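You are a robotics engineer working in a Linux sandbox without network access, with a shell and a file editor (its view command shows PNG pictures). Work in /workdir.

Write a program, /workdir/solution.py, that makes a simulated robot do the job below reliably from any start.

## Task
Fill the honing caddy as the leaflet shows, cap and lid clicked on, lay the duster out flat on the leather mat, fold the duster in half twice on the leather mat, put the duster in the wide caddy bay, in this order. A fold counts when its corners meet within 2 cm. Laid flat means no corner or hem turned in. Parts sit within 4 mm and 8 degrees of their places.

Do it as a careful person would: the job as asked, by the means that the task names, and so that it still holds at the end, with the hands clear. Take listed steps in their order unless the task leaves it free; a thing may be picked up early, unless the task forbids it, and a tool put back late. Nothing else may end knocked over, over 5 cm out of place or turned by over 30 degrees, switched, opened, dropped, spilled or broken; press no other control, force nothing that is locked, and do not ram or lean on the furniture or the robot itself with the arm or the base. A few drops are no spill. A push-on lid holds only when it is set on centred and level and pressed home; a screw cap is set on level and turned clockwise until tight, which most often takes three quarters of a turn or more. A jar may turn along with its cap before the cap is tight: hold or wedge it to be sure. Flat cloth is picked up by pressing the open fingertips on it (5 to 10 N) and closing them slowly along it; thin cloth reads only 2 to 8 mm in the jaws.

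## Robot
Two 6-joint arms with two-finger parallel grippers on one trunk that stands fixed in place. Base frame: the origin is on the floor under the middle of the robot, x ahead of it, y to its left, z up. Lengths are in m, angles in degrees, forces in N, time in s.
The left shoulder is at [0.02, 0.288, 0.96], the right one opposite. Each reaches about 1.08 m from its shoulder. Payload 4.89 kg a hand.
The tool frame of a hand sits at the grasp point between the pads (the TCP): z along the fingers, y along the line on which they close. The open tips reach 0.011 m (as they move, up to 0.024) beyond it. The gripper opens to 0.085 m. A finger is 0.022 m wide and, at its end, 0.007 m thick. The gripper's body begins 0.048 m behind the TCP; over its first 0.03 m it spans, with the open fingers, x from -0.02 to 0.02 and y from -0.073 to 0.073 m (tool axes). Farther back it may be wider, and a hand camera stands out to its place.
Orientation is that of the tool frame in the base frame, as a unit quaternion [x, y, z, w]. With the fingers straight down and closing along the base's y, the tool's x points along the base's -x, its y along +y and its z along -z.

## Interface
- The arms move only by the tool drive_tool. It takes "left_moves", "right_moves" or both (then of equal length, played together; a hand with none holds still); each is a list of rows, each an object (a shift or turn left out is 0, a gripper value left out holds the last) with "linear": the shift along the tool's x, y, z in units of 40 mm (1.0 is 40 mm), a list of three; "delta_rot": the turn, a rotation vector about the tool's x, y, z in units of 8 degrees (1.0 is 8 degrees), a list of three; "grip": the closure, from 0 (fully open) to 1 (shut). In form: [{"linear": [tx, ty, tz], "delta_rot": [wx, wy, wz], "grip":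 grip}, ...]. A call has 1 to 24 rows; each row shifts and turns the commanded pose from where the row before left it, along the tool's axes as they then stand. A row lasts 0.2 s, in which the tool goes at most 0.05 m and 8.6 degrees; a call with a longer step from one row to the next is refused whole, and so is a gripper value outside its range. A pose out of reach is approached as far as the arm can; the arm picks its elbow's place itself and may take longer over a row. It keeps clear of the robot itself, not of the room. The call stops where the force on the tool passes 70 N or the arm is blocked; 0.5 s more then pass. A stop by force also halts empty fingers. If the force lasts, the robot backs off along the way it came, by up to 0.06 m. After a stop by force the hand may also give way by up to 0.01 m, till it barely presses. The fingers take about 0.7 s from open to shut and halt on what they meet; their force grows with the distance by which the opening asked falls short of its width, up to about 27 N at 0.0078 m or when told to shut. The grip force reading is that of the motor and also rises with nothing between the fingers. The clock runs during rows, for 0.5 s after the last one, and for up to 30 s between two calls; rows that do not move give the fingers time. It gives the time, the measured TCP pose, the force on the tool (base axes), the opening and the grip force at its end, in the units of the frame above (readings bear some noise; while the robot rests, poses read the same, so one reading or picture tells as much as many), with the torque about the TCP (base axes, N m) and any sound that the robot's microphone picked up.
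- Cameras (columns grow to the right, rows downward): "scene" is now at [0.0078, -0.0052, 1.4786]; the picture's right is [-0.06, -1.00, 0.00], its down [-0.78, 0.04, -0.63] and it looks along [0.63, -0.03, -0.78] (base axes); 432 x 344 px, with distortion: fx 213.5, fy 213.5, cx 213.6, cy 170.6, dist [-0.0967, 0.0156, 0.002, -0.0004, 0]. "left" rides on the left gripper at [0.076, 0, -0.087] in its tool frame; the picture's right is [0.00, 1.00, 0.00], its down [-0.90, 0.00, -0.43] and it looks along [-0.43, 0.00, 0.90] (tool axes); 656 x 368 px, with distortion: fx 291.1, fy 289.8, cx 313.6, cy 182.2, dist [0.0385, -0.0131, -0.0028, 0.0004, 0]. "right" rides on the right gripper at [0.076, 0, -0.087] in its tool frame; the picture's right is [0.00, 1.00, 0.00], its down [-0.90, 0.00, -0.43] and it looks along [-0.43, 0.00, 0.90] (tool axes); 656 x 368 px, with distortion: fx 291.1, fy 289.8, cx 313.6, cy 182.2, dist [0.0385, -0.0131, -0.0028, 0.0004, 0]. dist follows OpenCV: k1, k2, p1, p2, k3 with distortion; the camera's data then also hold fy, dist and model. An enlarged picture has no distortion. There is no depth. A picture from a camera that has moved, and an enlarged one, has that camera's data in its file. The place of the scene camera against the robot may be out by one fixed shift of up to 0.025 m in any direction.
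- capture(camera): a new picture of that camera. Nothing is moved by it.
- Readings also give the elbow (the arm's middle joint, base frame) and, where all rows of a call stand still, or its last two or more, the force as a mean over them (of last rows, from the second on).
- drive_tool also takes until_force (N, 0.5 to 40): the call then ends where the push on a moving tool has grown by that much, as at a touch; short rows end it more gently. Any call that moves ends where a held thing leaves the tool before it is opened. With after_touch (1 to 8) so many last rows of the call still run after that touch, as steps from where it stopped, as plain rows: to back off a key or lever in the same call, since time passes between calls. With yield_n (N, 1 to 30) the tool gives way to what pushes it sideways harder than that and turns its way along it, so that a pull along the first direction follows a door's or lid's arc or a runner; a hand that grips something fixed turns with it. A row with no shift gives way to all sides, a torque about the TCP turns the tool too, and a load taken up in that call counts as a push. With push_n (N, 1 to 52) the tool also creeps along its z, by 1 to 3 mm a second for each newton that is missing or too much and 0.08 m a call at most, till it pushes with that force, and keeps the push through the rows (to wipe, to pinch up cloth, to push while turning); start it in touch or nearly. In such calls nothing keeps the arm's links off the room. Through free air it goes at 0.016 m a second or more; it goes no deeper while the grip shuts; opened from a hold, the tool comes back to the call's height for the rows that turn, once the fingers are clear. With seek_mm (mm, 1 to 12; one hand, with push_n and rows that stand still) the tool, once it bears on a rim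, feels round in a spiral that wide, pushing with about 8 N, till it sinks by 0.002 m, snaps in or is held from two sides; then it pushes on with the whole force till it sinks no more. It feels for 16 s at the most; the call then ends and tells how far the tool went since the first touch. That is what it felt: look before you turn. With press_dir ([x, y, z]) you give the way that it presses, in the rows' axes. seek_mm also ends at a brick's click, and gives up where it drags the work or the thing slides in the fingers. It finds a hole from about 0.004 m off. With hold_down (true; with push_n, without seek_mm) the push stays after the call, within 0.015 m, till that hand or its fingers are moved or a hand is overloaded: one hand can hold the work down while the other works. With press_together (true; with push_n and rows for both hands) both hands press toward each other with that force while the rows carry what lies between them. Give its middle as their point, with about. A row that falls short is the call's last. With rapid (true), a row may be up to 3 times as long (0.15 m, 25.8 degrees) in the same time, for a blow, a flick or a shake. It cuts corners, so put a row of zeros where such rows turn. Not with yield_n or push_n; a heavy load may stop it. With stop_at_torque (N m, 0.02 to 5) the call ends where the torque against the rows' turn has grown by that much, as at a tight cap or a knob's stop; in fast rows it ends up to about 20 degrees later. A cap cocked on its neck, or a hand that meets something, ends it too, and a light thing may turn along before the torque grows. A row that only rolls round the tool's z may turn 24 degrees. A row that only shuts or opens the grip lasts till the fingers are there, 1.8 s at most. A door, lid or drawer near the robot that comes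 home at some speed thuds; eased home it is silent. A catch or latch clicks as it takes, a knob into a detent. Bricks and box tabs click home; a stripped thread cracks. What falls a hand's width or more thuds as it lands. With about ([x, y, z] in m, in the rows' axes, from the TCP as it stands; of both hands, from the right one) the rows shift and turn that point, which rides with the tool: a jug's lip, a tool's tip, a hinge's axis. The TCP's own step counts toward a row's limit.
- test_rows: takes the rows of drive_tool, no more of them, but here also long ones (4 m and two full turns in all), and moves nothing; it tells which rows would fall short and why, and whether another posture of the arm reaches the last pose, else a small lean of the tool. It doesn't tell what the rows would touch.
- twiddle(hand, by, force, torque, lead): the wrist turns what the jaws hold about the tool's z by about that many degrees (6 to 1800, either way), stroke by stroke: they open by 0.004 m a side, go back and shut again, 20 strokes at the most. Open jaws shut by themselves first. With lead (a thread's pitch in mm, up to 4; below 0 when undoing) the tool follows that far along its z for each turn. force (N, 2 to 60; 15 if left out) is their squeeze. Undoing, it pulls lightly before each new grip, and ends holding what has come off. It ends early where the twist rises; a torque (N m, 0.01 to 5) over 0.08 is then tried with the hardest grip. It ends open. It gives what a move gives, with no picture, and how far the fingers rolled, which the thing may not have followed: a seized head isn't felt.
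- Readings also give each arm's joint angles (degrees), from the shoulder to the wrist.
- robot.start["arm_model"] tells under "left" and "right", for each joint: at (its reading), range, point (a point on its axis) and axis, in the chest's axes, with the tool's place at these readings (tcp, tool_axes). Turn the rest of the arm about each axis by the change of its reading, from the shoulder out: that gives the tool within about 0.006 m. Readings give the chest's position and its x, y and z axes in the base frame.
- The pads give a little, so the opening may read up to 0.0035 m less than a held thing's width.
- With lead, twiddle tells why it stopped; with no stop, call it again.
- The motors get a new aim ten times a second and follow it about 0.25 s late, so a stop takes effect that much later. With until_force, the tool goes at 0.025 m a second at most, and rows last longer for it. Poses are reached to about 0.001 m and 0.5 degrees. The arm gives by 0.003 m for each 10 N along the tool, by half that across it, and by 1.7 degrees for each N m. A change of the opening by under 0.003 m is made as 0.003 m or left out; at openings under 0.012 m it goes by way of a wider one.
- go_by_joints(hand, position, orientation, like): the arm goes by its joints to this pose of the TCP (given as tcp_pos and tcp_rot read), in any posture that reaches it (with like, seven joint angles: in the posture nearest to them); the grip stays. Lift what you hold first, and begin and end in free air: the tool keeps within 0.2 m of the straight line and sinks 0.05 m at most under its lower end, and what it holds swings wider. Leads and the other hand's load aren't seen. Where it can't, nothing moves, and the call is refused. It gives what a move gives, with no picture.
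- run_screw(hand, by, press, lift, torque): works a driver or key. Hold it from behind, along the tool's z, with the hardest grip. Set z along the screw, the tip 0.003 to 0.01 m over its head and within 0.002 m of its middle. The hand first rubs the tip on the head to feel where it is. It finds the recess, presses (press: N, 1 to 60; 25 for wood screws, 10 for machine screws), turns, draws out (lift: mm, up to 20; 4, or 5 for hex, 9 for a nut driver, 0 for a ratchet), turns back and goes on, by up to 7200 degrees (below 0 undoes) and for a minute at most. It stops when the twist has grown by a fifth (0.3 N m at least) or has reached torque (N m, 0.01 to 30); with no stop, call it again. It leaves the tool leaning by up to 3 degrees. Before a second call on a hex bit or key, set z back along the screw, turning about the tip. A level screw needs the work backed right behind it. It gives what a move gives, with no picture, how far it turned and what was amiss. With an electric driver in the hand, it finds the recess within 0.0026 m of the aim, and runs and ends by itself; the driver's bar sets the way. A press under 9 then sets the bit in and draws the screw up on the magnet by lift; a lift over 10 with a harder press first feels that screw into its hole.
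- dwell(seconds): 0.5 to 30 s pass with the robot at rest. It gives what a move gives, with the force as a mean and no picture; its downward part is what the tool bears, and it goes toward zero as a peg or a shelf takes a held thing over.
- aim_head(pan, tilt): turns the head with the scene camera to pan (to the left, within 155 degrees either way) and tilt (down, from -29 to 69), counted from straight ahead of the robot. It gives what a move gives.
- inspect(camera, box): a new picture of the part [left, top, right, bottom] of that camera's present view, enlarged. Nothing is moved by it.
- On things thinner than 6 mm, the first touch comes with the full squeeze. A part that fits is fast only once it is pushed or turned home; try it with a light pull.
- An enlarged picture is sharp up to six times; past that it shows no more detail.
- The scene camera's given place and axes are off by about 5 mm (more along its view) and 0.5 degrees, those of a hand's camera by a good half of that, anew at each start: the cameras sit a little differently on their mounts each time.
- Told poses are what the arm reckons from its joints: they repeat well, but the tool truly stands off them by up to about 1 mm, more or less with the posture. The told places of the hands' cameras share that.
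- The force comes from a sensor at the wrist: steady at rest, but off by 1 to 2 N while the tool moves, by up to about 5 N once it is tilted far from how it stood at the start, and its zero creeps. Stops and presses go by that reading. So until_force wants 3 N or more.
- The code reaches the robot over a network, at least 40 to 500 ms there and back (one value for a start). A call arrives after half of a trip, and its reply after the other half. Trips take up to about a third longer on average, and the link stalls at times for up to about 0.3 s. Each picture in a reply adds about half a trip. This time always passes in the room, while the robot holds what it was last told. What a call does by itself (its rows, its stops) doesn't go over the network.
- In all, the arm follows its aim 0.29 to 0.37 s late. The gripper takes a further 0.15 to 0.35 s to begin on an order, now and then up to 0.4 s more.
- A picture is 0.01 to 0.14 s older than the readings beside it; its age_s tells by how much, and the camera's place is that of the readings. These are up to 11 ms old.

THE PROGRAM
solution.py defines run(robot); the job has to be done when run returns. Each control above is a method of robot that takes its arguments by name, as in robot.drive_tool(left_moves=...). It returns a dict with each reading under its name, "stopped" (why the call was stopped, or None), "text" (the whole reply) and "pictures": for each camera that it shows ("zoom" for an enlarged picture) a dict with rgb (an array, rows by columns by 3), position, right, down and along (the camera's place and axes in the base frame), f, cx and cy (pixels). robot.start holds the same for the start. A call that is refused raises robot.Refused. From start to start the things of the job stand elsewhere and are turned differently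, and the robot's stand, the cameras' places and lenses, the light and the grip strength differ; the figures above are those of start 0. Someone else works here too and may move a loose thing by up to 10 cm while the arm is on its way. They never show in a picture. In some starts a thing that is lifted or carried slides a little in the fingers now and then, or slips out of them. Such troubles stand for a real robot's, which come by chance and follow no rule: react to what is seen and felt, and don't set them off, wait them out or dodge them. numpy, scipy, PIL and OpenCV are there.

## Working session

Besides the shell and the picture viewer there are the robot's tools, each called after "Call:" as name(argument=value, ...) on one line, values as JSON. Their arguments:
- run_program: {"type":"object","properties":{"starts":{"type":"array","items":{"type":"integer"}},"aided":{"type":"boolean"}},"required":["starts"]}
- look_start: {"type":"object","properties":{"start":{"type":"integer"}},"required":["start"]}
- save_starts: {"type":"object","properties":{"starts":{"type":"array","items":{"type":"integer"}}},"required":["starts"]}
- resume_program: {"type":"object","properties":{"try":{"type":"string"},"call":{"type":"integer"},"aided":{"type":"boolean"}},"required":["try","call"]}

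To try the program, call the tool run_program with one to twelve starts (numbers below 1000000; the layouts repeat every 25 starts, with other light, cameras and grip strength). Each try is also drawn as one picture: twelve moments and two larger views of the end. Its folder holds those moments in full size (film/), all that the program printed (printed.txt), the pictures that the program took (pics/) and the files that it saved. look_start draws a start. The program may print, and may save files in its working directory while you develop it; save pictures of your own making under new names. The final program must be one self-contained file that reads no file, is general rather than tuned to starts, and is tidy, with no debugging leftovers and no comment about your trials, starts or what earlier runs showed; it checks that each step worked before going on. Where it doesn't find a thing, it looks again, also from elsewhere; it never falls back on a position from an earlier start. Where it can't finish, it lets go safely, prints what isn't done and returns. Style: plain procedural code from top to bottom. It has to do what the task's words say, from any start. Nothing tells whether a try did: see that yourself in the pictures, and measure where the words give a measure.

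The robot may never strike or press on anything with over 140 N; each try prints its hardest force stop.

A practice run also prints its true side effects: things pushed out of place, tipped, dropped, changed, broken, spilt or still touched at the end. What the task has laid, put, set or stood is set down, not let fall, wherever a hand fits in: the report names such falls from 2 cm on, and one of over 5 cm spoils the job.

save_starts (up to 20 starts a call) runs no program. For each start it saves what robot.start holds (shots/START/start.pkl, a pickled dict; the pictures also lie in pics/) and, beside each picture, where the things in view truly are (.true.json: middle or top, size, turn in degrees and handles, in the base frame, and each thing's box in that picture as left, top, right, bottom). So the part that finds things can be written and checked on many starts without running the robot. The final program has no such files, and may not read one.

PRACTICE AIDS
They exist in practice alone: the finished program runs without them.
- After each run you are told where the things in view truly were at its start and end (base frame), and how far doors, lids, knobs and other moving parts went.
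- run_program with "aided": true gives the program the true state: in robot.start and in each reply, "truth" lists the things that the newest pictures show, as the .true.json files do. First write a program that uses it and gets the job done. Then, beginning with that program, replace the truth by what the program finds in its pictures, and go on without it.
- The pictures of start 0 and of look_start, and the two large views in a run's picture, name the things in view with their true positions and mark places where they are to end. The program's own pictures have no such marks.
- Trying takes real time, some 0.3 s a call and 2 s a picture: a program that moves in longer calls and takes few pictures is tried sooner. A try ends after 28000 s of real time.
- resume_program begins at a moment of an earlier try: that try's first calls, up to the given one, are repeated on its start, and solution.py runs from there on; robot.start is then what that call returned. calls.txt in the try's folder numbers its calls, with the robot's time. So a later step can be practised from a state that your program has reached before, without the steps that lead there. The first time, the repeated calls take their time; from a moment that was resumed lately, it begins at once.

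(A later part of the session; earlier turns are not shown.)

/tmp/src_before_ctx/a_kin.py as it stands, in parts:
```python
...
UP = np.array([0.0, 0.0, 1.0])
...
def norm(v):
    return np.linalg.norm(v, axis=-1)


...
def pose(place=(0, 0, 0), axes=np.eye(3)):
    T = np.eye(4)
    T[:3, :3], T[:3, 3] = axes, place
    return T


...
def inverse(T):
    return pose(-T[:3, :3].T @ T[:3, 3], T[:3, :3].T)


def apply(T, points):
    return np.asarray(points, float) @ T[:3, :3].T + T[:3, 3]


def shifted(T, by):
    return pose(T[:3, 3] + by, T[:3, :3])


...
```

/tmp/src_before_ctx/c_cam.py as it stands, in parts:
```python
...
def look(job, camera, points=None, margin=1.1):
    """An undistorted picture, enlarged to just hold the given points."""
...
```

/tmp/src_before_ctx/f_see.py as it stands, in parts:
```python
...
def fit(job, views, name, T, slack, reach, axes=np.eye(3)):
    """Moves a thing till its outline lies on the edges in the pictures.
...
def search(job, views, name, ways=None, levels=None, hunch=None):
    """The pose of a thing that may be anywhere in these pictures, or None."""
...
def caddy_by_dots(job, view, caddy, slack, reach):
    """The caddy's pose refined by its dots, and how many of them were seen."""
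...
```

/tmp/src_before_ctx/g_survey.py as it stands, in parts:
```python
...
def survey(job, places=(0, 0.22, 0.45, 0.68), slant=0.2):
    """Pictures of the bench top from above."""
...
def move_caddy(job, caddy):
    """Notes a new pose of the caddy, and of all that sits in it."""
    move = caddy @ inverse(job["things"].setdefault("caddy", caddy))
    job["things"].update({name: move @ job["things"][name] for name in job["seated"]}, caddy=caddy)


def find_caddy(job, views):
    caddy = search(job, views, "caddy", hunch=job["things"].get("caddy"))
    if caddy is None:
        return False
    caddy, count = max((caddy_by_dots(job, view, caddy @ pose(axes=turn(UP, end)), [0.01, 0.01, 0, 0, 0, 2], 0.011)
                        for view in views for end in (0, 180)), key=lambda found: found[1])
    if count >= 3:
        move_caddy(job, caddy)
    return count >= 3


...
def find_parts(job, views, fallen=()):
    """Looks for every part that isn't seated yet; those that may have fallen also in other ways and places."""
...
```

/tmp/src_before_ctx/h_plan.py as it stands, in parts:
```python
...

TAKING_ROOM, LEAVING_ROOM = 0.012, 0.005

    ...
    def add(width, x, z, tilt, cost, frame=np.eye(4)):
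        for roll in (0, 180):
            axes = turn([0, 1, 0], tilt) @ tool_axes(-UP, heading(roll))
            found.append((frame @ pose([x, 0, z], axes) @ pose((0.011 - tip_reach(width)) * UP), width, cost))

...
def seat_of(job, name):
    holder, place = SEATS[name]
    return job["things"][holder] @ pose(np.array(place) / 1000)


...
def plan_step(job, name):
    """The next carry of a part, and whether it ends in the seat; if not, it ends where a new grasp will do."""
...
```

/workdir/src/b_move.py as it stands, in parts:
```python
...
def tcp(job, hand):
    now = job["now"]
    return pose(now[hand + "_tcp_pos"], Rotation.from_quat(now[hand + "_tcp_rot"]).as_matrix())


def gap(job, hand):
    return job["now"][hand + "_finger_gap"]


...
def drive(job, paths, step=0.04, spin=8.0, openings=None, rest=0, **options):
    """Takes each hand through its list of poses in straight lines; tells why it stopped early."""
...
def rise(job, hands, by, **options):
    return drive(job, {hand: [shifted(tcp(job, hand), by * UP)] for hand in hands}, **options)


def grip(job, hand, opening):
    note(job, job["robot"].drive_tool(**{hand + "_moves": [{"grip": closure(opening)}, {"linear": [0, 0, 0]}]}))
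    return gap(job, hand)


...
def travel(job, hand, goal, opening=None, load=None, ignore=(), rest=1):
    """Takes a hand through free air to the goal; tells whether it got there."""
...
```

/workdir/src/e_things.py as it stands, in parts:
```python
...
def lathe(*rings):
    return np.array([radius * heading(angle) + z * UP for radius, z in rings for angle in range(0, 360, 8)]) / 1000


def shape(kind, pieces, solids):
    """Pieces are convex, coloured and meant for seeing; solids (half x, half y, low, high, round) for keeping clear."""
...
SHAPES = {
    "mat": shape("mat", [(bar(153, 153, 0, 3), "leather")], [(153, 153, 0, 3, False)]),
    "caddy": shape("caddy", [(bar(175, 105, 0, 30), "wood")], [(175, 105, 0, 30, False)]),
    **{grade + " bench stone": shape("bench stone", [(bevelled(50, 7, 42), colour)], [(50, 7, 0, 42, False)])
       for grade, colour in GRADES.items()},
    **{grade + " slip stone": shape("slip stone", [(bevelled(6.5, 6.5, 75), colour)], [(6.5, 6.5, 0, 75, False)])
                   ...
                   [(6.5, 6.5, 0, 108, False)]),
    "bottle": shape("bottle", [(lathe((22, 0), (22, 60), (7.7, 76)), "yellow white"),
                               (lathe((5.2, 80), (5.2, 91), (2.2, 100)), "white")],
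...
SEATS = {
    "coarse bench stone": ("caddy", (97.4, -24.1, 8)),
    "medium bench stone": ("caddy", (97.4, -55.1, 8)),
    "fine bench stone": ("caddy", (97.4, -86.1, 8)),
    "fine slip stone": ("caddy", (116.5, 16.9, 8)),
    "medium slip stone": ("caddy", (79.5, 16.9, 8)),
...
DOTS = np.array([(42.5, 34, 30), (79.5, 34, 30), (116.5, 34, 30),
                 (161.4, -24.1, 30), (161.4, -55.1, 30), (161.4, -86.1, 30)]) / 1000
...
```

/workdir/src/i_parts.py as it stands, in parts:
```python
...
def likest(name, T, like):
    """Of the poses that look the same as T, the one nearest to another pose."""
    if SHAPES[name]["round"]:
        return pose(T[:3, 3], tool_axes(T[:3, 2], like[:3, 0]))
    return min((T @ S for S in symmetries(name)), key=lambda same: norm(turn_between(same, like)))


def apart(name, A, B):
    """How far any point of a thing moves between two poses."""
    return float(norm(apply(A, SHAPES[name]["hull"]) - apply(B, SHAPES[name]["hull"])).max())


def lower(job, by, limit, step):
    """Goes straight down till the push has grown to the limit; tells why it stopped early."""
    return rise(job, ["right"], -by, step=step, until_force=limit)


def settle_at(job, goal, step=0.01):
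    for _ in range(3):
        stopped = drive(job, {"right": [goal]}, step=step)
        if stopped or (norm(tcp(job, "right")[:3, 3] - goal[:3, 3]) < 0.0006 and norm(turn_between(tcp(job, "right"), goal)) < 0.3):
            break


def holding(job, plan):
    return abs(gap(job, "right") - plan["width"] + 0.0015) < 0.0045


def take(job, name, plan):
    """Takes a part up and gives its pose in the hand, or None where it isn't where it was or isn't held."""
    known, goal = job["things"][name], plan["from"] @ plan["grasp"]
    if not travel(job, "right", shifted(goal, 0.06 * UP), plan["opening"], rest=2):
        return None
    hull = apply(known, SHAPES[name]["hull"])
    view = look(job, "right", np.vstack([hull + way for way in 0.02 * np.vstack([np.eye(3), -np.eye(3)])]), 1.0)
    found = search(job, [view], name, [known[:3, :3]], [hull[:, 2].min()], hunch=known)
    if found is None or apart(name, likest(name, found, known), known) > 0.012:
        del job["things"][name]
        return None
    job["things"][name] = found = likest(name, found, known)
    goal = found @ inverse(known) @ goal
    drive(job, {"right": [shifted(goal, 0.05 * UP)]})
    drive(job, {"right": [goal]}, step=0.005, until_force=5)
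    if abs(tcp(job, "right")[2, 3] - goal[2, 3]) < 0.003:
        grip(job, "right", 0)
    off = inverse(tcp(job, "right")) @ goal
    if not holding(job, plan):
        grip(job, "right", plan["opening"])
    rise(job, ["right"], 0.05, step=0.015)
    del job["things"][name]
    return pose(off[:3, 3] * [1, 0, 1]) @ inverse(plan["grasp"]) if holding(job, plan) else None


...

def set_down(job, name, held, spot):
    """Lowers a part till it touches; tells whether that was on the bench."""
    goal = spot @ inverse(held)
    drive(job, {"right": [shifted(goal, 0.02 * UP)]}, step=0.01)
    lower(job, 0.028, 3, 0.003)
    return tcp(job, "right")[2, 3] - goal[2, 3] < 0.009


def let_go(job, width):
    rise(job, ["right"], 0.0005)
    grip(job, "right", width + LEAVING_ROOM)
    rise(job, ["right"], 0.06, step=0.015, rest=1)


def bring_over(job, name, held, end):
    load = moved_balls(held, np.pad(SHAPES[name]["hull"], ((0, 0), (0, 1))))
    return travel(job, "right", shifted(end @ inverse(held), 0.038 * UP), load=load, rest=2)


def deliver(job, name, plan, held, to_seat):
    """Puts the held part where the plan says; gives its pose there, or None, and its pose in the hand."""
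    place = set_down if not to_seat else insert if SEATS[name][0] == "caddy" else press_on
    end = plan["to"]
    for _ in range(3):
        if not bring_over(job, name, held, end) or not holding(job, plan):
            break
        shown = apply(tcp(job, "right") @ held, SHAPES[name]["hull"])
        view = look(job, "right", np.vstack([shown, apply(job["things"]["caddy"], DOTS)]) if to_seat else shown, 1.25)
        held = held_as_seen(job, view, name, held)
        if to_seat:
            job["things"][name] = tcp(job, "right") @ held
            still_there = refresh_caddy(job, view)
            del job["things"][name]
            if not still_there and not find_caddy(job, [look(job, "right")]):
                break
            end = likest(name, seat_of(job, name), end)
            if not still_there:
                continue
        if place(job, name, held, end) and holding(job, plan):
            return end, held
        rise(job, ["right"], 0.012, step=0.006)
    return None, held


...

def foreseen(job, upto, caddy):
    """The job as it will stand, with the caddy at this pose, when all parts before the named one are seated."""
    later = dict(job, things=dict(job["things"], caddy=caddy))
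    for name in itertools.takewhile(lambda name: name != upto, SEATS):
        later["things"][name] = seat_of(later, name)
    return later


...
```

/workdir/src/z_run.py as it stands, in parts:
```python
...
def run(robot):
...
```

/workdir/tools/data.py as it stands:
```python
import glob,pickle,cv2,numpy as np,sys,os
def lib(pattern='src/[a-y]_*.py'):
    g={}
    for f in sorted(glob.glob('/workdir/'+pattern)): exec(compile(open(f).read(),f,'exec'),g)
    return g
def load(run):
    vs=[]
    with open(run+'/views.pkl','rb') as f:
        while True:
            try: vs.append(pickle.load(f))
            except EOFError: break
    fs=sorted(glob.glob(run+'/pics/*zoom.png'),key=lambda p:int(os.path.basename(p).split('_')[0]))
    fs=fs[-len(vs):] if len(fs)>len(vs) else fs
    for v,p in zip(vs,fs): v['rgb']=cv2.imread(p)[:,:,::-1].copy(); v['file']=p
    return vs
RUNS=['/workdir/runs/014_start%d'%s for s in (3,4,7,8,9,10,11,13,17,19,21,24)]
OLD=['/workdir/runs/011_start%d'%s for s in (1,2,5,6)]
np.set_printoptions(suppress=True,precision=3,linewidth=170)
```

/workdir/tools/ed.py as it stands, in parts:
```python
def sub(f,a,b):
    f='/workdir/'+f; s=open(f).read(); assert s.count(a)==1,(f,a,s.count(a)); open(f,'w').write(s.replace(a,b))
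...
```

```bash
cd /workdir; grep -h -o '!! .*' runs/0{12,13,14,15,16,23,50}_*/log.txt | sed 's/[0-9.-]\+/N/g' | cut -c1-110 | sort | uniq -c | sort -rn | head -30; grep -n -i -E 'left the|thud|slip(ped|s) ' runs/0{12,13,14,15,16,23,50}_*/log.txt | cut -c1-220 | head -20; awk '/^#313/{f=1} /^#327/{exit} f' runs/023_start31/log.txt | cut -c1-150
```

```text
    724 !! stopped in row N (right hand): touch
    485 !! stopped in row N (left hand): touch
    262 !! stops so far: N, the hardest at N N
     33 !! stops so far: N, the hardest at N N | stopped in row N (right hand): touch
     32 !! stops so far: N, the hardest at N N | stopped in row N (left hand): touch
     22 !! right hand out of reach, approached as far as the arm can: row N (row N: the arm would meet the other arm; 
     21 !! stopped in row N (left hand): the held thing left the tool
     21 !! right hand out of reach, approached as far as the arm can: row N (row N: joint N at its end (N is at the sh
     21 !! heard: snap
     12 !! travel failed right [ N  N N]
     12 !! stopped in row N (right hand): the held thing left the tool
     11 !! travel failed right [ N N  N]
     10 !! travel failed left [ N  N N]
      6 !! stops so far: N
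      4 !! travel failed right [ N   N N]
      4 !! travel failed right [ N   N  N]
      4 !! the left forearm leant on something, up to N N | stops so far: N
      4 !! stopped in row N (right hand): the force on the tool changed by as much as was asked (hand on the other arm
      4 !! heard: snap | stopped in row N (right hand): touch
      3 !! stopped in row N (left hand): the force on the tool changed by as much as was asked (hand on the other arm)
      2 !! stops so far: N, the hardest at N N | stopped in row N (right hand): the force on the tool passed its limit
      1 !! travel failed right [ N N   N]
      1 !! travel failed right [ N  N  N]
      1 !! travel failed right [ N  N   N]
      1 !! travel failed right [ N   N N ]
      1 !! travel failed left [ N N  N]
      1 !! the left forearm leant on something, up to N N | stops so far: N | stopped in row N (left hand): the arm wa
      1 !! stops so far: N, the hardest at N N | stopped in row N (right hand): the held thing left the tool
      1 !! stops so far: N, the hardest at N N | stopped in row N (left hand): the force on the tool passed its limit 
      1 !! stops so far: N | stopped in row N (right hand): touch
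runs/016_start43/log.txt:319:#192  . 312.4 {} r14 [ 814.3 -149.   862. ] F[ 0.6  0.4 -0.6] g0.0 !! stopped in row 6 (right hand): the held thing left the tool
runs/016_start44/log.txt:266:#160   . 246.7 {} r4 [ 937.9 -582.1  850.7] F[ 0.7 -0.7 -0.6] g23.3 !! stopped in row 4 (right hand): the held thing left the tool
runs/023_start26/log.txt:454:#269  . 470.2 {'push_n': 8} l12 [475.3 -26.  762.9] F[ 0.4 -0.4 -0.7] g52.3 r12 [ 559.8 -160.8  764.9] F[-1.3 -0.2  6.8] g37.7 !! stopped in row 3 (left hand): the held thing left the tool
runs/023_start31/log.txt:555:#335  . 564.6 {} r1 [ 634.6 -283.2  821. ] F[-0.1 -0.8  0. ] g17.2 !! heard: thud, thud, thud | stops so far: 1, the hardest at 70 N
runs/050_start62/log.txt:427:#258  . 473.7 {'push_n': 8} l12 [645.5 165.9 768.1] F[0.4 0.  1. ] g29.0 r12 [750.6  47.4 768.4] F[-1.  -0.2  2.2] g20.6 !! stopped in row 7 (left hand): the held thing left the tool
runs/050_start62/log.txt:498:#322  . 607.1 {'push_n': 8} l12 [721.1 166.2 765.2] F[ 1.4  0.1 -0.2] g58.1 r12 [564.3  11.  763.3] F[-0.2 -2.9  7.7] g58.4 !! stopped in row 3 (left hand): the held thing left the tool
runs/050_start63/log.txt:389:#231  . 408.6 {'push_n': 8} l12 [633.7  78.1 769.1] F[-2.1  1.4  3.5] g41.2 r12 [619.1  34.9 768.4] F[ 2.4  1.  -0.1] g52.7 !! stopped in row 4 (right hand): the held thing left the tool
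runs/050_start63/log.txt:415:#252  . 449.2 {'push_n': 8} l12 [628.5 141.5 765.2] F[ 0.4 -0.5  4.5] g44.1 r12 [536.7   1.  766.5] F[ 0.8 -0.3  0. ] g51.2 !! stopped in row 4 (right hand): the held thing left the tool
runs/050_start63/log.txt:599:#403  . 786.5 {'push_n': 8} l12 [728.9  20.4 766.9] F[-0.6  0.3  1.7] g36.7 r12 [561.4 -46.9 768.3] F[-0.6 -0.7  3.2] g27.5 !! stopped in row 6 (left hand): the held thing left the tool
runs/050_start63/log.txt:747:#524  . 1056.3 {'push_n': 8} l12 [621.5  25.7 766.7] F[-0.6  0.3  0.1] g44.1 r12 [ 551.3 -147.4  764.5] F[ 1.  -0.8  3.6] g35.7 !! stopped in row 5 (left hand): the held thing left the tool
runs/050_start64/log.txt:268:#166   . 253.7 {} r4 [ 565.4 -135.8  838.7] F[-0.1 -1.1 -0.3] g32.8 !! stopped in row 4 (right hand): the held thing left the tool
runs/050_start64/log.txt:615:#419   . 741.5 {} l1 [558.6  40.1 770.8] F[-0.2  1.7  1.2] g14.0 !! stopped in row 1 (left hand): the held thing left the tool
runs/050_start64/log.txt:650:#444   . 791.1 {} r1 [674.6 121.6 770.8] F[-0.4 -0.3  0.2] g12.0 !! stopped in row 1 (right hand): the held thing left the tool
runs/050_start65/log.txt:368:#218   . 340.9 {} r4 [ 915.5 -704.1  816.3] F[-0.6 -2.3 -2.2] g33.6 !! stopped in row 4 (right hand): the held thing left the tool
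runs/050_start65/log.txt:456:#265  . 414.3 {'push_n': 8} l12 [436.7   8.9 762.4] F[-0.7 -0.5 -0.1] g50.8 r12 [328.5 -62.2 764.2] F[-0.3 -0.5  2.2] g41.6 !! stopped in row 4 (left hand): the held thing left the tool
runs/050_start65/log.txt:692:#478  . 834.7 {'push_n': 8} l12 [711.5 176.8 768.1] F[-0.1 -0.2  0.1] g29.6 r12 [556.7  24.1 768.2] F[-0.8 -0.5  2.9] g13.6 !! stopped in row 7 (left hand): the held thing left the tool
runs/050_start66/log.txt:441:#273  . 511.6 {} l4 [647.4 222.7 795. ] F[ 0.7 -0.3 -0.5] g84.0 r4 [495.4  69.9 795.3] F[ 0.2 -0.4  0.4] g84.8 !! stopped in row 4 (right hand): the held thing left the tool
runs/050_start66/log.txt:544:#363   . 698.5 {} l1 [559.   35.1 770.7] F[ 0.4  0.3 -0.4] g12.8 !! stopped in row 1 (left hand): the held thing left the tool
runs/050_start66/log.txt:697:#490  . 999.7 {'push_n': 8} l12 [692.2 135.7 766.3] F[-0.2  1.8  5.7] g44.0 r12 [580.6  47.3 767.4] F[0.6 0.  3.6] g34.8 !! stopped in row 4 (left hand): the held thing left the tool
runs/050_start67/log.txt:876:#635  . 1336.1 {'push_n': 8} l12 [766.8 205.3 767.5] F[-1.3  0.2  0. ] g35.2 r12 [607.9  47.9 768.3] F[-0.3  0.4  2.4] g25.6 !! stopped in row 6 (left hand): the held thing left the tool
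#313   fit held_as_seen cap [ 0.1 -0.1  0.1] [-0. -0.  0.] match 0.79 seen 0.38
#313   fit held_as_seen cap [ 0.3 -0.1  0.1] [-0.1 -0.8  0. ] match 0.79 seen 0.38
#313  < held_as_seen [0. 0. 0.] [0. 0. 0.]TRUE off [-0.4  1.   1.5] tilt 1 
#313  < caddy_by_dots 0 dots [0. 0. 0.] [ 0.  0. -0.] 
#313  fit refresh_caddy caddy [0. 0. 0.] [ 0.  0. -0.] match 0.00 seen 0.00
#313  > press_on cap
#314   . 529.2 {} r2 [ 986.8 -387.4  874.3] F[ 0.  -0.3  0.6] g17.2 
#315   . 530.3 {} r1 [ 986.6 -388.5  873.4] F[-0.2 -0.3  0.6] g17.2 
#316   . 533.0 {'until_force': 4} r14 [ 986.3 -388.7  859.1] F[-0.3 -0.9  1. ] g17.2 !! stopped in row 10 (right hand): touch
#316  < press_on False 
#317  . 534.5 {} r3 [ 987.2 -388.6  870.9] F[-0.6 -0.4 -0.1] g17.2 
#318  . 535.9 {} r3 [ 985.9 -387.9  887.9] F[-0.4 -0.8 -0.1] g17.2 
#319   fit held_as_seen cap [ 0.2 -0.2  0.2] [ 0. -0. -0.] match 0.79 seen 0.38
#319   fit held_as_seen cap [ 0.6 -0.1  0.1] [-0.1 -1.  -0. ] match 0.72 seen 0.39
#319  < held_as_seen [0. 0. 0.] [0. 0. 0.]TRUE off [0.5 0.3 1.3] tilt 1 
#319  < caddy_by_dots 0 dots [0. 0. 0.] [ 0.  0. -0.] 
#319  fit refresh_caddy caddy [0. 0. 0.] [ 0.  0. -0.] match 0.00 seen 0.00
#319  > press_on cap
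#320   . 537.8 {} r3 [ 993.9 -386.3  873.1] F[-0.2 -2.4 16.5] g17.5 
#321   . 539.1 {} r2 [ 993.2 -384.3  860.6] F[ 1.9 -1.9 13.9] g17.2 
#322   . 540.2 {} r1 [ 992.1 -384.5  852. ] F[ 2.5 -0.4  0.5] g17.2 
#323   . 541.8 {'until_force': 4} r9 [ 992.6 -384.8  850.2] F[ 1.4 -0.8  1.8] g17.2 !! stopped in row 4 (right hand): touch
#323  < press_on False 
#324  . 543.3 {} r3 [ 991.5 -384.4  861.9] F[-0.1 -0.5 -0.1] g17.2 
#325  . 544.8 {} r3 [ 993.6 -384.8  876.4] F[ 0.  -0.3 -0.6] g17.2 
#326   fit held_as_seen cap [ 0.6 -0.   1.4] [-0.  0. -0.] match 0.59 seen 0.34
#326   fit held_as_seen cap [-4.2  0.4  4.9] [0.3 2.9 0. ] match 0.82 seen 0.34
#326  < held_as_seen [ 2.  -0.  -6.1] [ 0.  3. -0.]TRUE off [-5.1  1.3  6.8] tilt 65 
#326  < caddy_by_dots 0 dots [0. 0. 0.] [0. 0. 0.] 
#326  fit refresh_caddy caddy [0. 0. 0.] [0. 0. 0.] match 0.00 seen 0.00
#326  > press_on capgrep: runs/012_*/log.txt: No such file or directory
grep: runs/013_*/log.txt: No such file or directory
grep: runs/014_*/log.txt: No such file or directory
grep: runs/012_*/log.txt: No such file or directory
grep: runs/013_*/log.txt: No such file or directory
grep: runs/014_*/log.txt: No such file or directory
```

```bash
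cd /workdir; cat tools/ed.py; python - <<'E'
import sys; sys.path.insert(0,'tools')
import re
p='src/i_parts.py'; s=open(p).read()
def between(a,b,new):
    global s
    i=s.index(a); j=s.index(b,i); s=s[:i]+new+s[j:]
between('def take(','def set_down(','''def seen_close(job, name, known):
    """The pose of a part right below the fingers, or None where it is no longer there."""
    hull = apply(known, SHAPES[name]["hull"])
    view = look(job, "right", np.vstack([hull + way for way in 0.02 * np.vstack([np.eye(3), -np.eye(3)])]), 1.0)
    found = search(job, [view], name, [known[:3, :3]], [hull[:, 2].min()], hunch=known)
    if found is not None and apart(name, likest(name, found, known), known) < 0.012:
        return likest(name, found, known)
    if name == "brush":
        # A sheen may give its handle the bench's colour.
        found, match, _ = fit(job, [view], "bristles", known, [0.002, 0.002, 0, 0, 0, 0.3], 0.006)
        return found if match > 0.75 else None
    return None


def take(job, name, plan):
    """Takes a part up and gives its pose in the hand, or None where it isn't where it was or can't be gripped."""
    known, goal = job["things"][name], plan["from"] @ plan["grasp"]
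    found = seen_close(job, name, known) if travel(job, "right", shifted(goal, 0.06 * UP), plan["opening"], rest=2) else None
    del job["things"][name]
    if found is None:
        return None
    goal = found @ inverse(known) @ goal
    drive(job, {"right": [shifted(goal, 0.05 * UP)]})
    drive(job, {"right": [goal]}, step=0.005, until_force=5)
    if abs(tcp(job, "right")[2, 3] - goal[2, 3]) < 0.003:
        grip(job, "right", 0)
    off, gripped = inverse(tcp(job, "right")) @ goal, holding(job, plan)
    if not gripped:
        grip(job, "right", plan["opening"])
    rise(job, ["right"], 0.05, step=0.015)
    return pose(off[:3, 3] * [1, 0, 1]) @ inverse(plan["grasp"]) if gripped else None


def held_as_seen(job, view, name, held):
    """The part's pose in the hand, corrected where the picture shows that it has slid."""
    hand, most = tcp(job, "right"), 0.2 * SHAPES[name]["span"]
    _, firm_match, _ = fit(job, [view], name, hand @ held, [0.0003, 0.0003, 0.0003, 0.1, 0.1, 0.1], 0.002, hand[:3, :3])
    slid, slid_match, _ = fit(job, [view], name, hand @ held, [0.003, 0.0001, 0.003, 0.1, 4, 0.1], min(most, 0.014), hand[:3, :3])
    return inverse(hand) @ slid if slid_match > firm_match + 0.15 and apart(name, slid, hand @ held) < most else held


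def lie_there(job, views, poses):
    """Tells whether the things lie at these poses, as far as the pictures show."""
    fits = np.array([fit(job, views, name, T, [0.001, 0.001, 0.001, 0.3, 0.3, 1], 0.004)[1:] for name, T in poses.items()])
    return fits[:, 1].sum() < 0.2 or np.average(fits[:, 0], weights=fits[:, 1]) > 0.5


def refresh_caddy(job, view):
    """Refines the place of the caddy; tells whether it is still there."""
    caddy, count = caddy_by_dots(job, view, job["things"]["caddy"], [0.0015, 0.0015, 0.0004, 0, 0, 0.4], 0.005)
    if count >= 2:
        move_caddy(job, caddy)
    return count >= 2 or lie_there(job, [view], {name: job["things"][name] for name in ["caddy"] + job["seated"]})


def insert(job, name, held, seat, spread):
    """Lowers a part into its hole, trying round about where it meets the rim; tells whether it went in."""
    goal = seat @ inverse(held)
    settle_at(job, shifted(goal, 0.03 * UP))
    for x, y in sorted(itertools.product((0, -1, 1), repeat=2), key=norm):
        if x or y:
            over = shifted(goal, 0.028 * UP + spread * job["things"]["caddy"][:3, :3] @ (x, y, 0))
            drive(job, {"right": [shifted(tcp(job, "right"), (over[2, 3] - tcp(job, "right")[2, 3]) * UP), over]})
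        lower(job, tcp(job, "right")[2, 3] - goal[2, 3] + 0.003, 4, 0.0025)
        short = tcp(job, "right")[2, 3] - goal[2, 3]
        if 0.003 < short < 0.013:
            lower(job, short, 7, 0.0025)
        if short < 0.013:
            return True
    return False


def press_on(job, name, held, seat):
    """Presses a cap or lid home; tells whether it clicked."""
    goal = seat @ inverse(held)
    settle_at(job, shifted(goal, (SHAPES[SEATS[name][0]]["height"] - SEATS[name][1][2] / 1000 + 0.007) * UP))
    job["heard"] = []
    lower(job, tcp(job, "right")[2, 3] - goal[2, 3] + 0.004, 4, 0.002)
    if tcp(job, "right")[2, 3] - goal[2, 3] > 0.011:
        return False
    for push in (24, 10):
        lower(job, 0.014, push, 0.0015)
        if any("snap" in sound or "click" in sound for sound in job["heard"]):
            return True
    return False


''')
between('def set_down(','def let_go(','')
between('def deliver(','def foreseen(','''def deliver(job, name, plan, held):
    """Puts the held part into its seat; gives its pose there, or None."""
    end = plan["to"]
    for spread in (0.0015, 0.003):
        if not bring_over(job, name, held, end) or not holding(job, plan):
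            break
        shown = np.vstack([apply(tcp(job, "right") @ held, SHAPES[name]["hull"]), apply(job["things"]["caddy"], DOTS)])
        view = look(job, "right", shown, 1.25)
        held = held_as_seen(job, view, name, held)
        job["things"][name] = tcp(job, "right") @ held
        still_there = refresh_caddy(job, view)
        del job["things"][name]
        if not still_there:
            break
        end, clear = likest(name, seat_of(job, name), end), tcp(job, "right")[2, 3]
        seated = insert(job, name, held, end, spread) if SEATS[name][0] == "caddy" else press_on(job, name, held, end)
        if seated and holding(job, plan):
            return end
        rise(job, ["right"], clear - tcp(job, "right")[2, 3], step=0.008)
    return None


def carry(job, name, plan, to_seat):
    """Takes a part to where the plan says, or else back to where it lay; then looks whether it is there."""
    held = take(job, name, plan)
    if held is None:
        return
    if to_seat:
        end = deliver(job, name, plan, held) if holding(job, plan) else None
    else:
        end = plan["to"] if holding(job, plan) and bring_over(job, name, held, plan["to"]) and holding(job, plan) else None
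    if end is None:
        if grip(job, "right", 0) < 0.004:
            return
        bring_over(job, name, held, plan["from"])
    if end is None or not to_seat:
        lower(job, 0.2, 3, 0.004)
    let_go(job, gap(job, "right"))
    if end is not None:
        shown = apply(end, SHAPES[name]["hull"])
        view = look(job, "right", np.vstack([shown, apply(job["things"]["caddy"], DOTS)]) if to_seat else shown, 1.3)
        if lie_there(job, [view], {name: end}) or (to_seat and lie_there(job, survey(job, [0.45]), {name: end})):
            job["things"][name] = end
            if to_seat:
                job["seated"].append(name)
                refresh_caddy(job, view)


def seat_part(job, name):
    """Finds a part and brings it to its seat, anew after each mishap; tells whether it sits there."""
    slants = [0.2, 0.4, 0.0] * 2
    for _ in range(14):
        if name not in job["things"]:
            if not slants:
                break
            views = survey(job, slant=slants.pop(0))
            if find_caddy(job, views):
                find_parts(job, views, [name])
            continue
        plan, to_seat = plan_step(job, name)
        if plan is None:
            del job["things"][name]
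            continue
        carry(job, name, plan, to_seat)
        if name in job["seated"]:
            return True
    return False


''')
open(p,'w').write(s)
p='src/e_things.py'; s=open(p).read()
s=s.replace('''    "bottle": shape("bottle",''','''    "bristles": shape("bristles", [(lathe((6.3, 88), (7, 108)), "yellow")], [(6.5, 6.5, 0, 108, False)]),
    "bottle": shape("bottle",''')
open(p,'w').write(s)
p='src/g_survey.py'; s=open(p).read()
s=s.replace('''    if count >= 3:
        move_caddy(job, caddy)
    return count >= 3''','''    found = count >= (2 if job["seated"] else 3)
    if found:
        move_caddy(job, caddy)
    return found''')
open(p,'w').write(s)
E
grep -n 'def norm' -A3 src/a_kin.py; grep -h 'g[0-9]' runs/050_start64/log.txt | head -0; sed -n '/seat_part lid/,/seat_part True/p' runs/050_start64/log.txt | cut -c1-150
```

```text
def sub(f,a,b):
    f='/workdir/'+f; s=open(f).read(); assert s.count(a)==1,(f,a,s.count(a)); open(f,'w').write(s.replace(a,b))
def between(f,a,b,new):
    f='/workdir/'+f; s=open(f).read(); i=s.index(a); j=s.index(b,i) if b else len(s); open(f,'w').write(s[:i]+new+s[j:])
20:def norm(v):
21-    return np.linalg.norm(v, axis=-1)
22-
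23-
#226 > seat_part lid
#226  < plan_step True cost 3.2 22/b141/r0 -> 22/b40/r-54 
#226  > take lid
#227   . 342.8 {'rapid': True} r8 [ 502.4 -243.9  825.7] F[ 0.2 -0.7  0.2] g59.2 
#229   . 344.0 {} r1 [ 501.6 -241.   816.9] F[ 0.6 -0.6  0.7] g59.2 
#230   . 346.7 {'until_force': 5} r10 [ 500.7 -240.5  766.9] F[ 0.1 -1.   0.7] g59.2 
#231   . 348.8 {} r2 [ 500.7 -240.5  767.1] F[ 0.1 -1.   1.1] g46.4 
#232   . 350.3 {} r4 [ 500.7 -240.7  817.4] F[ 0.2 -0.5 -0.2] g46.4 
#232  < take ok 
#233  . 354.2 {} r15 [ 986.1 -295.3  851.4] F[ 0.3 -0.4 -0.4] g46.4 
#234   fit held_as_seen lid [ 0.2 -0.4 -0.3] [ 0. -0. -0.] match 0.38 seen 0.66
#234   fit held_as_seen lid [-3.2 -4.   9.6] [ 12.8 -10.2   0. ] match 0.39 seen 0.59
#234  < held_as_seen [0. 0. 0.] [0. 0. 0.]TRUE off [ 0.3  0.  -1.9] tilt 0 
#234  < caddy_by_dots 0 dots [0. 0. 0.] [0. 0. 0.] 
#234  fit refresh_caddy caddy [ 0.5 -0.5  0. ] [ 0.   0.  -0.1] match 1.00 seen 0.19
#234  > press_on lid
#235   . 355.8 {} r3 [ 986.7 -292.   824.8] F[-0.2 -0.6 -0.6] g46.4 
#236   . 356.8 {} r1 [ 986.4 -294.   824.6] F[ 0.2 -0.4 -0.1] g46.4 
#237   . 357.7 {} r1 [ 986.7 -293.4  825.9] F[ 0.5 -0.2 -0.3] g46.4 
#238   . 359.9 {'until_force': 4} r8 [ 986.5 -293.2  817.2] F[ 0.7 -0.7  0.8] g46.4 !! stopped in row 8 (right hand): touch
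#239   . 362.6 {'until_force': 24} r10 [ 986.8 -293.6  815.8] F[-1.7 -1.9 20.3] g46.4 !! heard: snap
#239  < press_on True 
#240  . 363.5 {} r1 [ 986.9 -293.6  815.8] F[-0.9 -0.2 18.6] g46.4 
#241  . 365.7 {} r2 [ 986.9 -293.8  815.9] F[ 0.8 -0.6  0.4] g52.0 
#242  . 367.4 {} r5 [ 987.3 -292.5  863.5] F[-0.3 -0.4 -0.3] g52.0 
#243  fit carry lid [ 1.2  0.  -0. ] [-0. -0. -0.] match 0.92 seen 0.80
#243  < caddy_by_dots 0 dots [0. 0. 0.] [0. 0. 0.] 
#243  fit refresh_caddy caddy [ 0.4 -0.3  0. ] [ 0.  0. -0.] match 0.92 seen 0.19
#243 < seat_part True 
```

```bash
cd /workdir; python - <<'E'
import sys; sys.path.insert(0,'tools')
from ed import *
sub('src/i_parts.py','''def let_go(''','''def set_down(job, height):
    """Lowers what is held till it touches; a touch well above this height of the hand is tried once more."""
    for _ in range(2):
        lower(job, 0.2, 3, 0.004)
        if tcp(job, "right")[2, 3] < height + 0.009:
            break


def let_go(''')
sub('src/i_parts.py','''        lower(job, 0.2, 3, 0.004)
    let_go''','''        set_down(job, tcp(job, "right")[2, 3] - HOVER)
    let_go''')
sub('src/i_parts.py','0.038 * UP','HOVER * UP')
sub('src/h_plan.py','TAKING_ROOM, LEAVING_ROOM = 0.012, 0.005','TAKING_ROOM, LEAVING_ROOM, HOVER = 0.012, 0.005, 0.038')
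E
cat > tools/t_refresh.py <<'E'
import sys; sys.path.insert(0,'/workdir/tools')
from data import *
from multiprocessing import Pool
g=lib(); globals().update(g)
def score(job,v):
    f=np.array([fit(job,[v],n,job['things'][n],[.001,.001,.001,.3,.3,1],.004)[1:] for n in ['caddy']+job['seated']])
    return f[:,1].sum(), np.average(f[:,0],weights=f[:,1]+1e-9)
def one(run):
    out=[]; vs=load(run); H={}
    with open(run+'/held.pkl','rb') as f:
        while True:
            try: n,name,h=pickle.load(f); H[n]=(name,h)
            except EOFError: break
    done=set()
    for v in vs:
        job=v['job']; v['rgb']=v['rgb'].astype(np.float32)
        if v['by'][0]=='deliver' and v['n'] in H and H[v['n']][0] not in done:
            name,h=H[v['n']]; T=v['hands']['right'][0]@h
            if name!=list(SEATS)[len(job['seated'])] or norm(T[:2,3]-seat_of(job,name)[:2,3])>.01: continue
            done.add(name); job['things'][name]=T
            c,cnt=caddy_by_dots(job,v,job['things']['caddy'],[0.0015, 0.0015, 0.0004, 0, 0, 0.4],.005)
            if cnt<2:
                a=score(job,v); move_caddy(job,shifted(job['things']['caddy'],[.015,.008,0])); b=score(job,v)
                out.append((name,run[-2:],cnt,*a,*b))
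        if v['by'][0]=='take' and len(job['seated'])==6 and 'brush' in job['things'] and 'b' not in done:
            done.add('b'); T,m,s=fit(job,[v],'bristles',job['things']['brush'],[.002,.002,0,0,0,.3],.006); t=v['truth']['brass wire brush']['centre']
            print(run[-2:],'bristles',round(m,2),s,1000*(apply(T,SHAPES['brush']['middle'])-t),1000*(apply(job['things']['brush'],SHAPES['brush']['middle'])-t))
        v.clear()
    return out
if __name__=='__main__':
    R=sum(Pool(6).map(one,sorted(glob.glob('/workdir/runs/050_*'))),[])
    for n in SEATS: print(n,' '.join('%s:%d/%.1f/%.2f|%.2f'%(r[1],r[2],r[3],r[4],r[6]) for r in R if r[0]==n))
E
ls -d runs/050_* | head -3; python tools/t_refresh.py
```

```text
runs/050_start62
runs/050_start63
runs/050_start64
66 bristles 0.94 0.921875 [-0.187 -1.506  0.806] [ 0.628 -1.145  0.806]
69 bristles 0.97 0.5 [ 0.853 -1.646  1.591] [ 2.537 -2.267  1.591]
63 bristles 0.91 0.953125 [-0.866  0.278  1.524] [-0.485  0.079  1.524]
70 bristles 0.98 0.984375 [-0.341  0.501  0.64 ] [-0.088  0.374  0.64 ]
67 bristles 0.83 0.734375 [-0.071 -0.569  0.846] [0.436 0.002 0.846]
77 bristles 0.86 0.578125 [-0.536 -1.739  0.946] [ 0.841 -0.985  0.946]
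65 bristles 0.98 0.828125 [-0.78  -0.359  0.851] [-1.045 -0.371  0.851]
71 bristles 0.86 0.453125 [-0.243 -1.187  1.367] [ 1.522 -0.707  1.367]
64 bristles 0.83 0.734375 [ 0.353 -0.382  1.556] [1.793 1.436 1.556]
72 bristles 0.83 0.734375 [-1.26  -0.116  0.59 ] [0.139 1.245 0.59 ]
62 bristles 0.96 0.96875 [-0.137  2.376  0.108] [-0.291  1.877  0.108]
68 bristles 1.0 0.96875 [ 0.141 -0.942  0.607] [ 0.476 -0.561  0.607]
coarse bench stone 
medium bench stone 
fine bench stone 
fine slip stone 
medium slip stone 
coarse slip stone 71:1/3.1/0.85|0.06
brush 64:1/3.0/0.81|0.07 65:1/2.7/0.84|0.20 67:1/3.0/0.81|0.18 69:1/2.5/0.67|0.13 70:1/3.1/0.81|0.17 71:1/3.0/0.80|0.06 72:1/2.9/0.80|0.07
pot 64:0/3.1/0.91|0.18 65:1/2.5/0.56|0.14 67:1/3.2/0.92|0.26 68:1/3.2/0.88|0.28 69:1/3.2/0.91|0.15 70:1/3.1/0.89|0.10 71:1/3.1/0.91|0.29 72:0/3.4/0.83|0.24
bottle 64:0/3.7/0.74|0.46 65:0/4.2/0.88|0.29 67:1/4.1/0.87|0.38 68:0/3.9/0.78|0.34 69:0/4.1/0.84|0.28 71:0/4.0/0.78|0.38 72:1/3.1/0.71|0.21
lid 64:0/5.0/0.82|0.26 67:0/5.3/0.83|0.33 68:0/5.1/0.79|0.26 69:1/4.6/0.85|0.12 70:0/5.0/0.84|0.23 71:0/5.0/0.86|0.34 72:0/5.1/0.12|0.04 77:0/1.7/0.71|0.30
cap 64:1/6.2/0.88|0.19 67:1/5.9/0.85|0.27 68:1/6.1/0.90|0.26 70:0/5.7/0.85|0.21 71:1/5.2/0.82|0.27 72:0/5.5/0.70|0.19
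```

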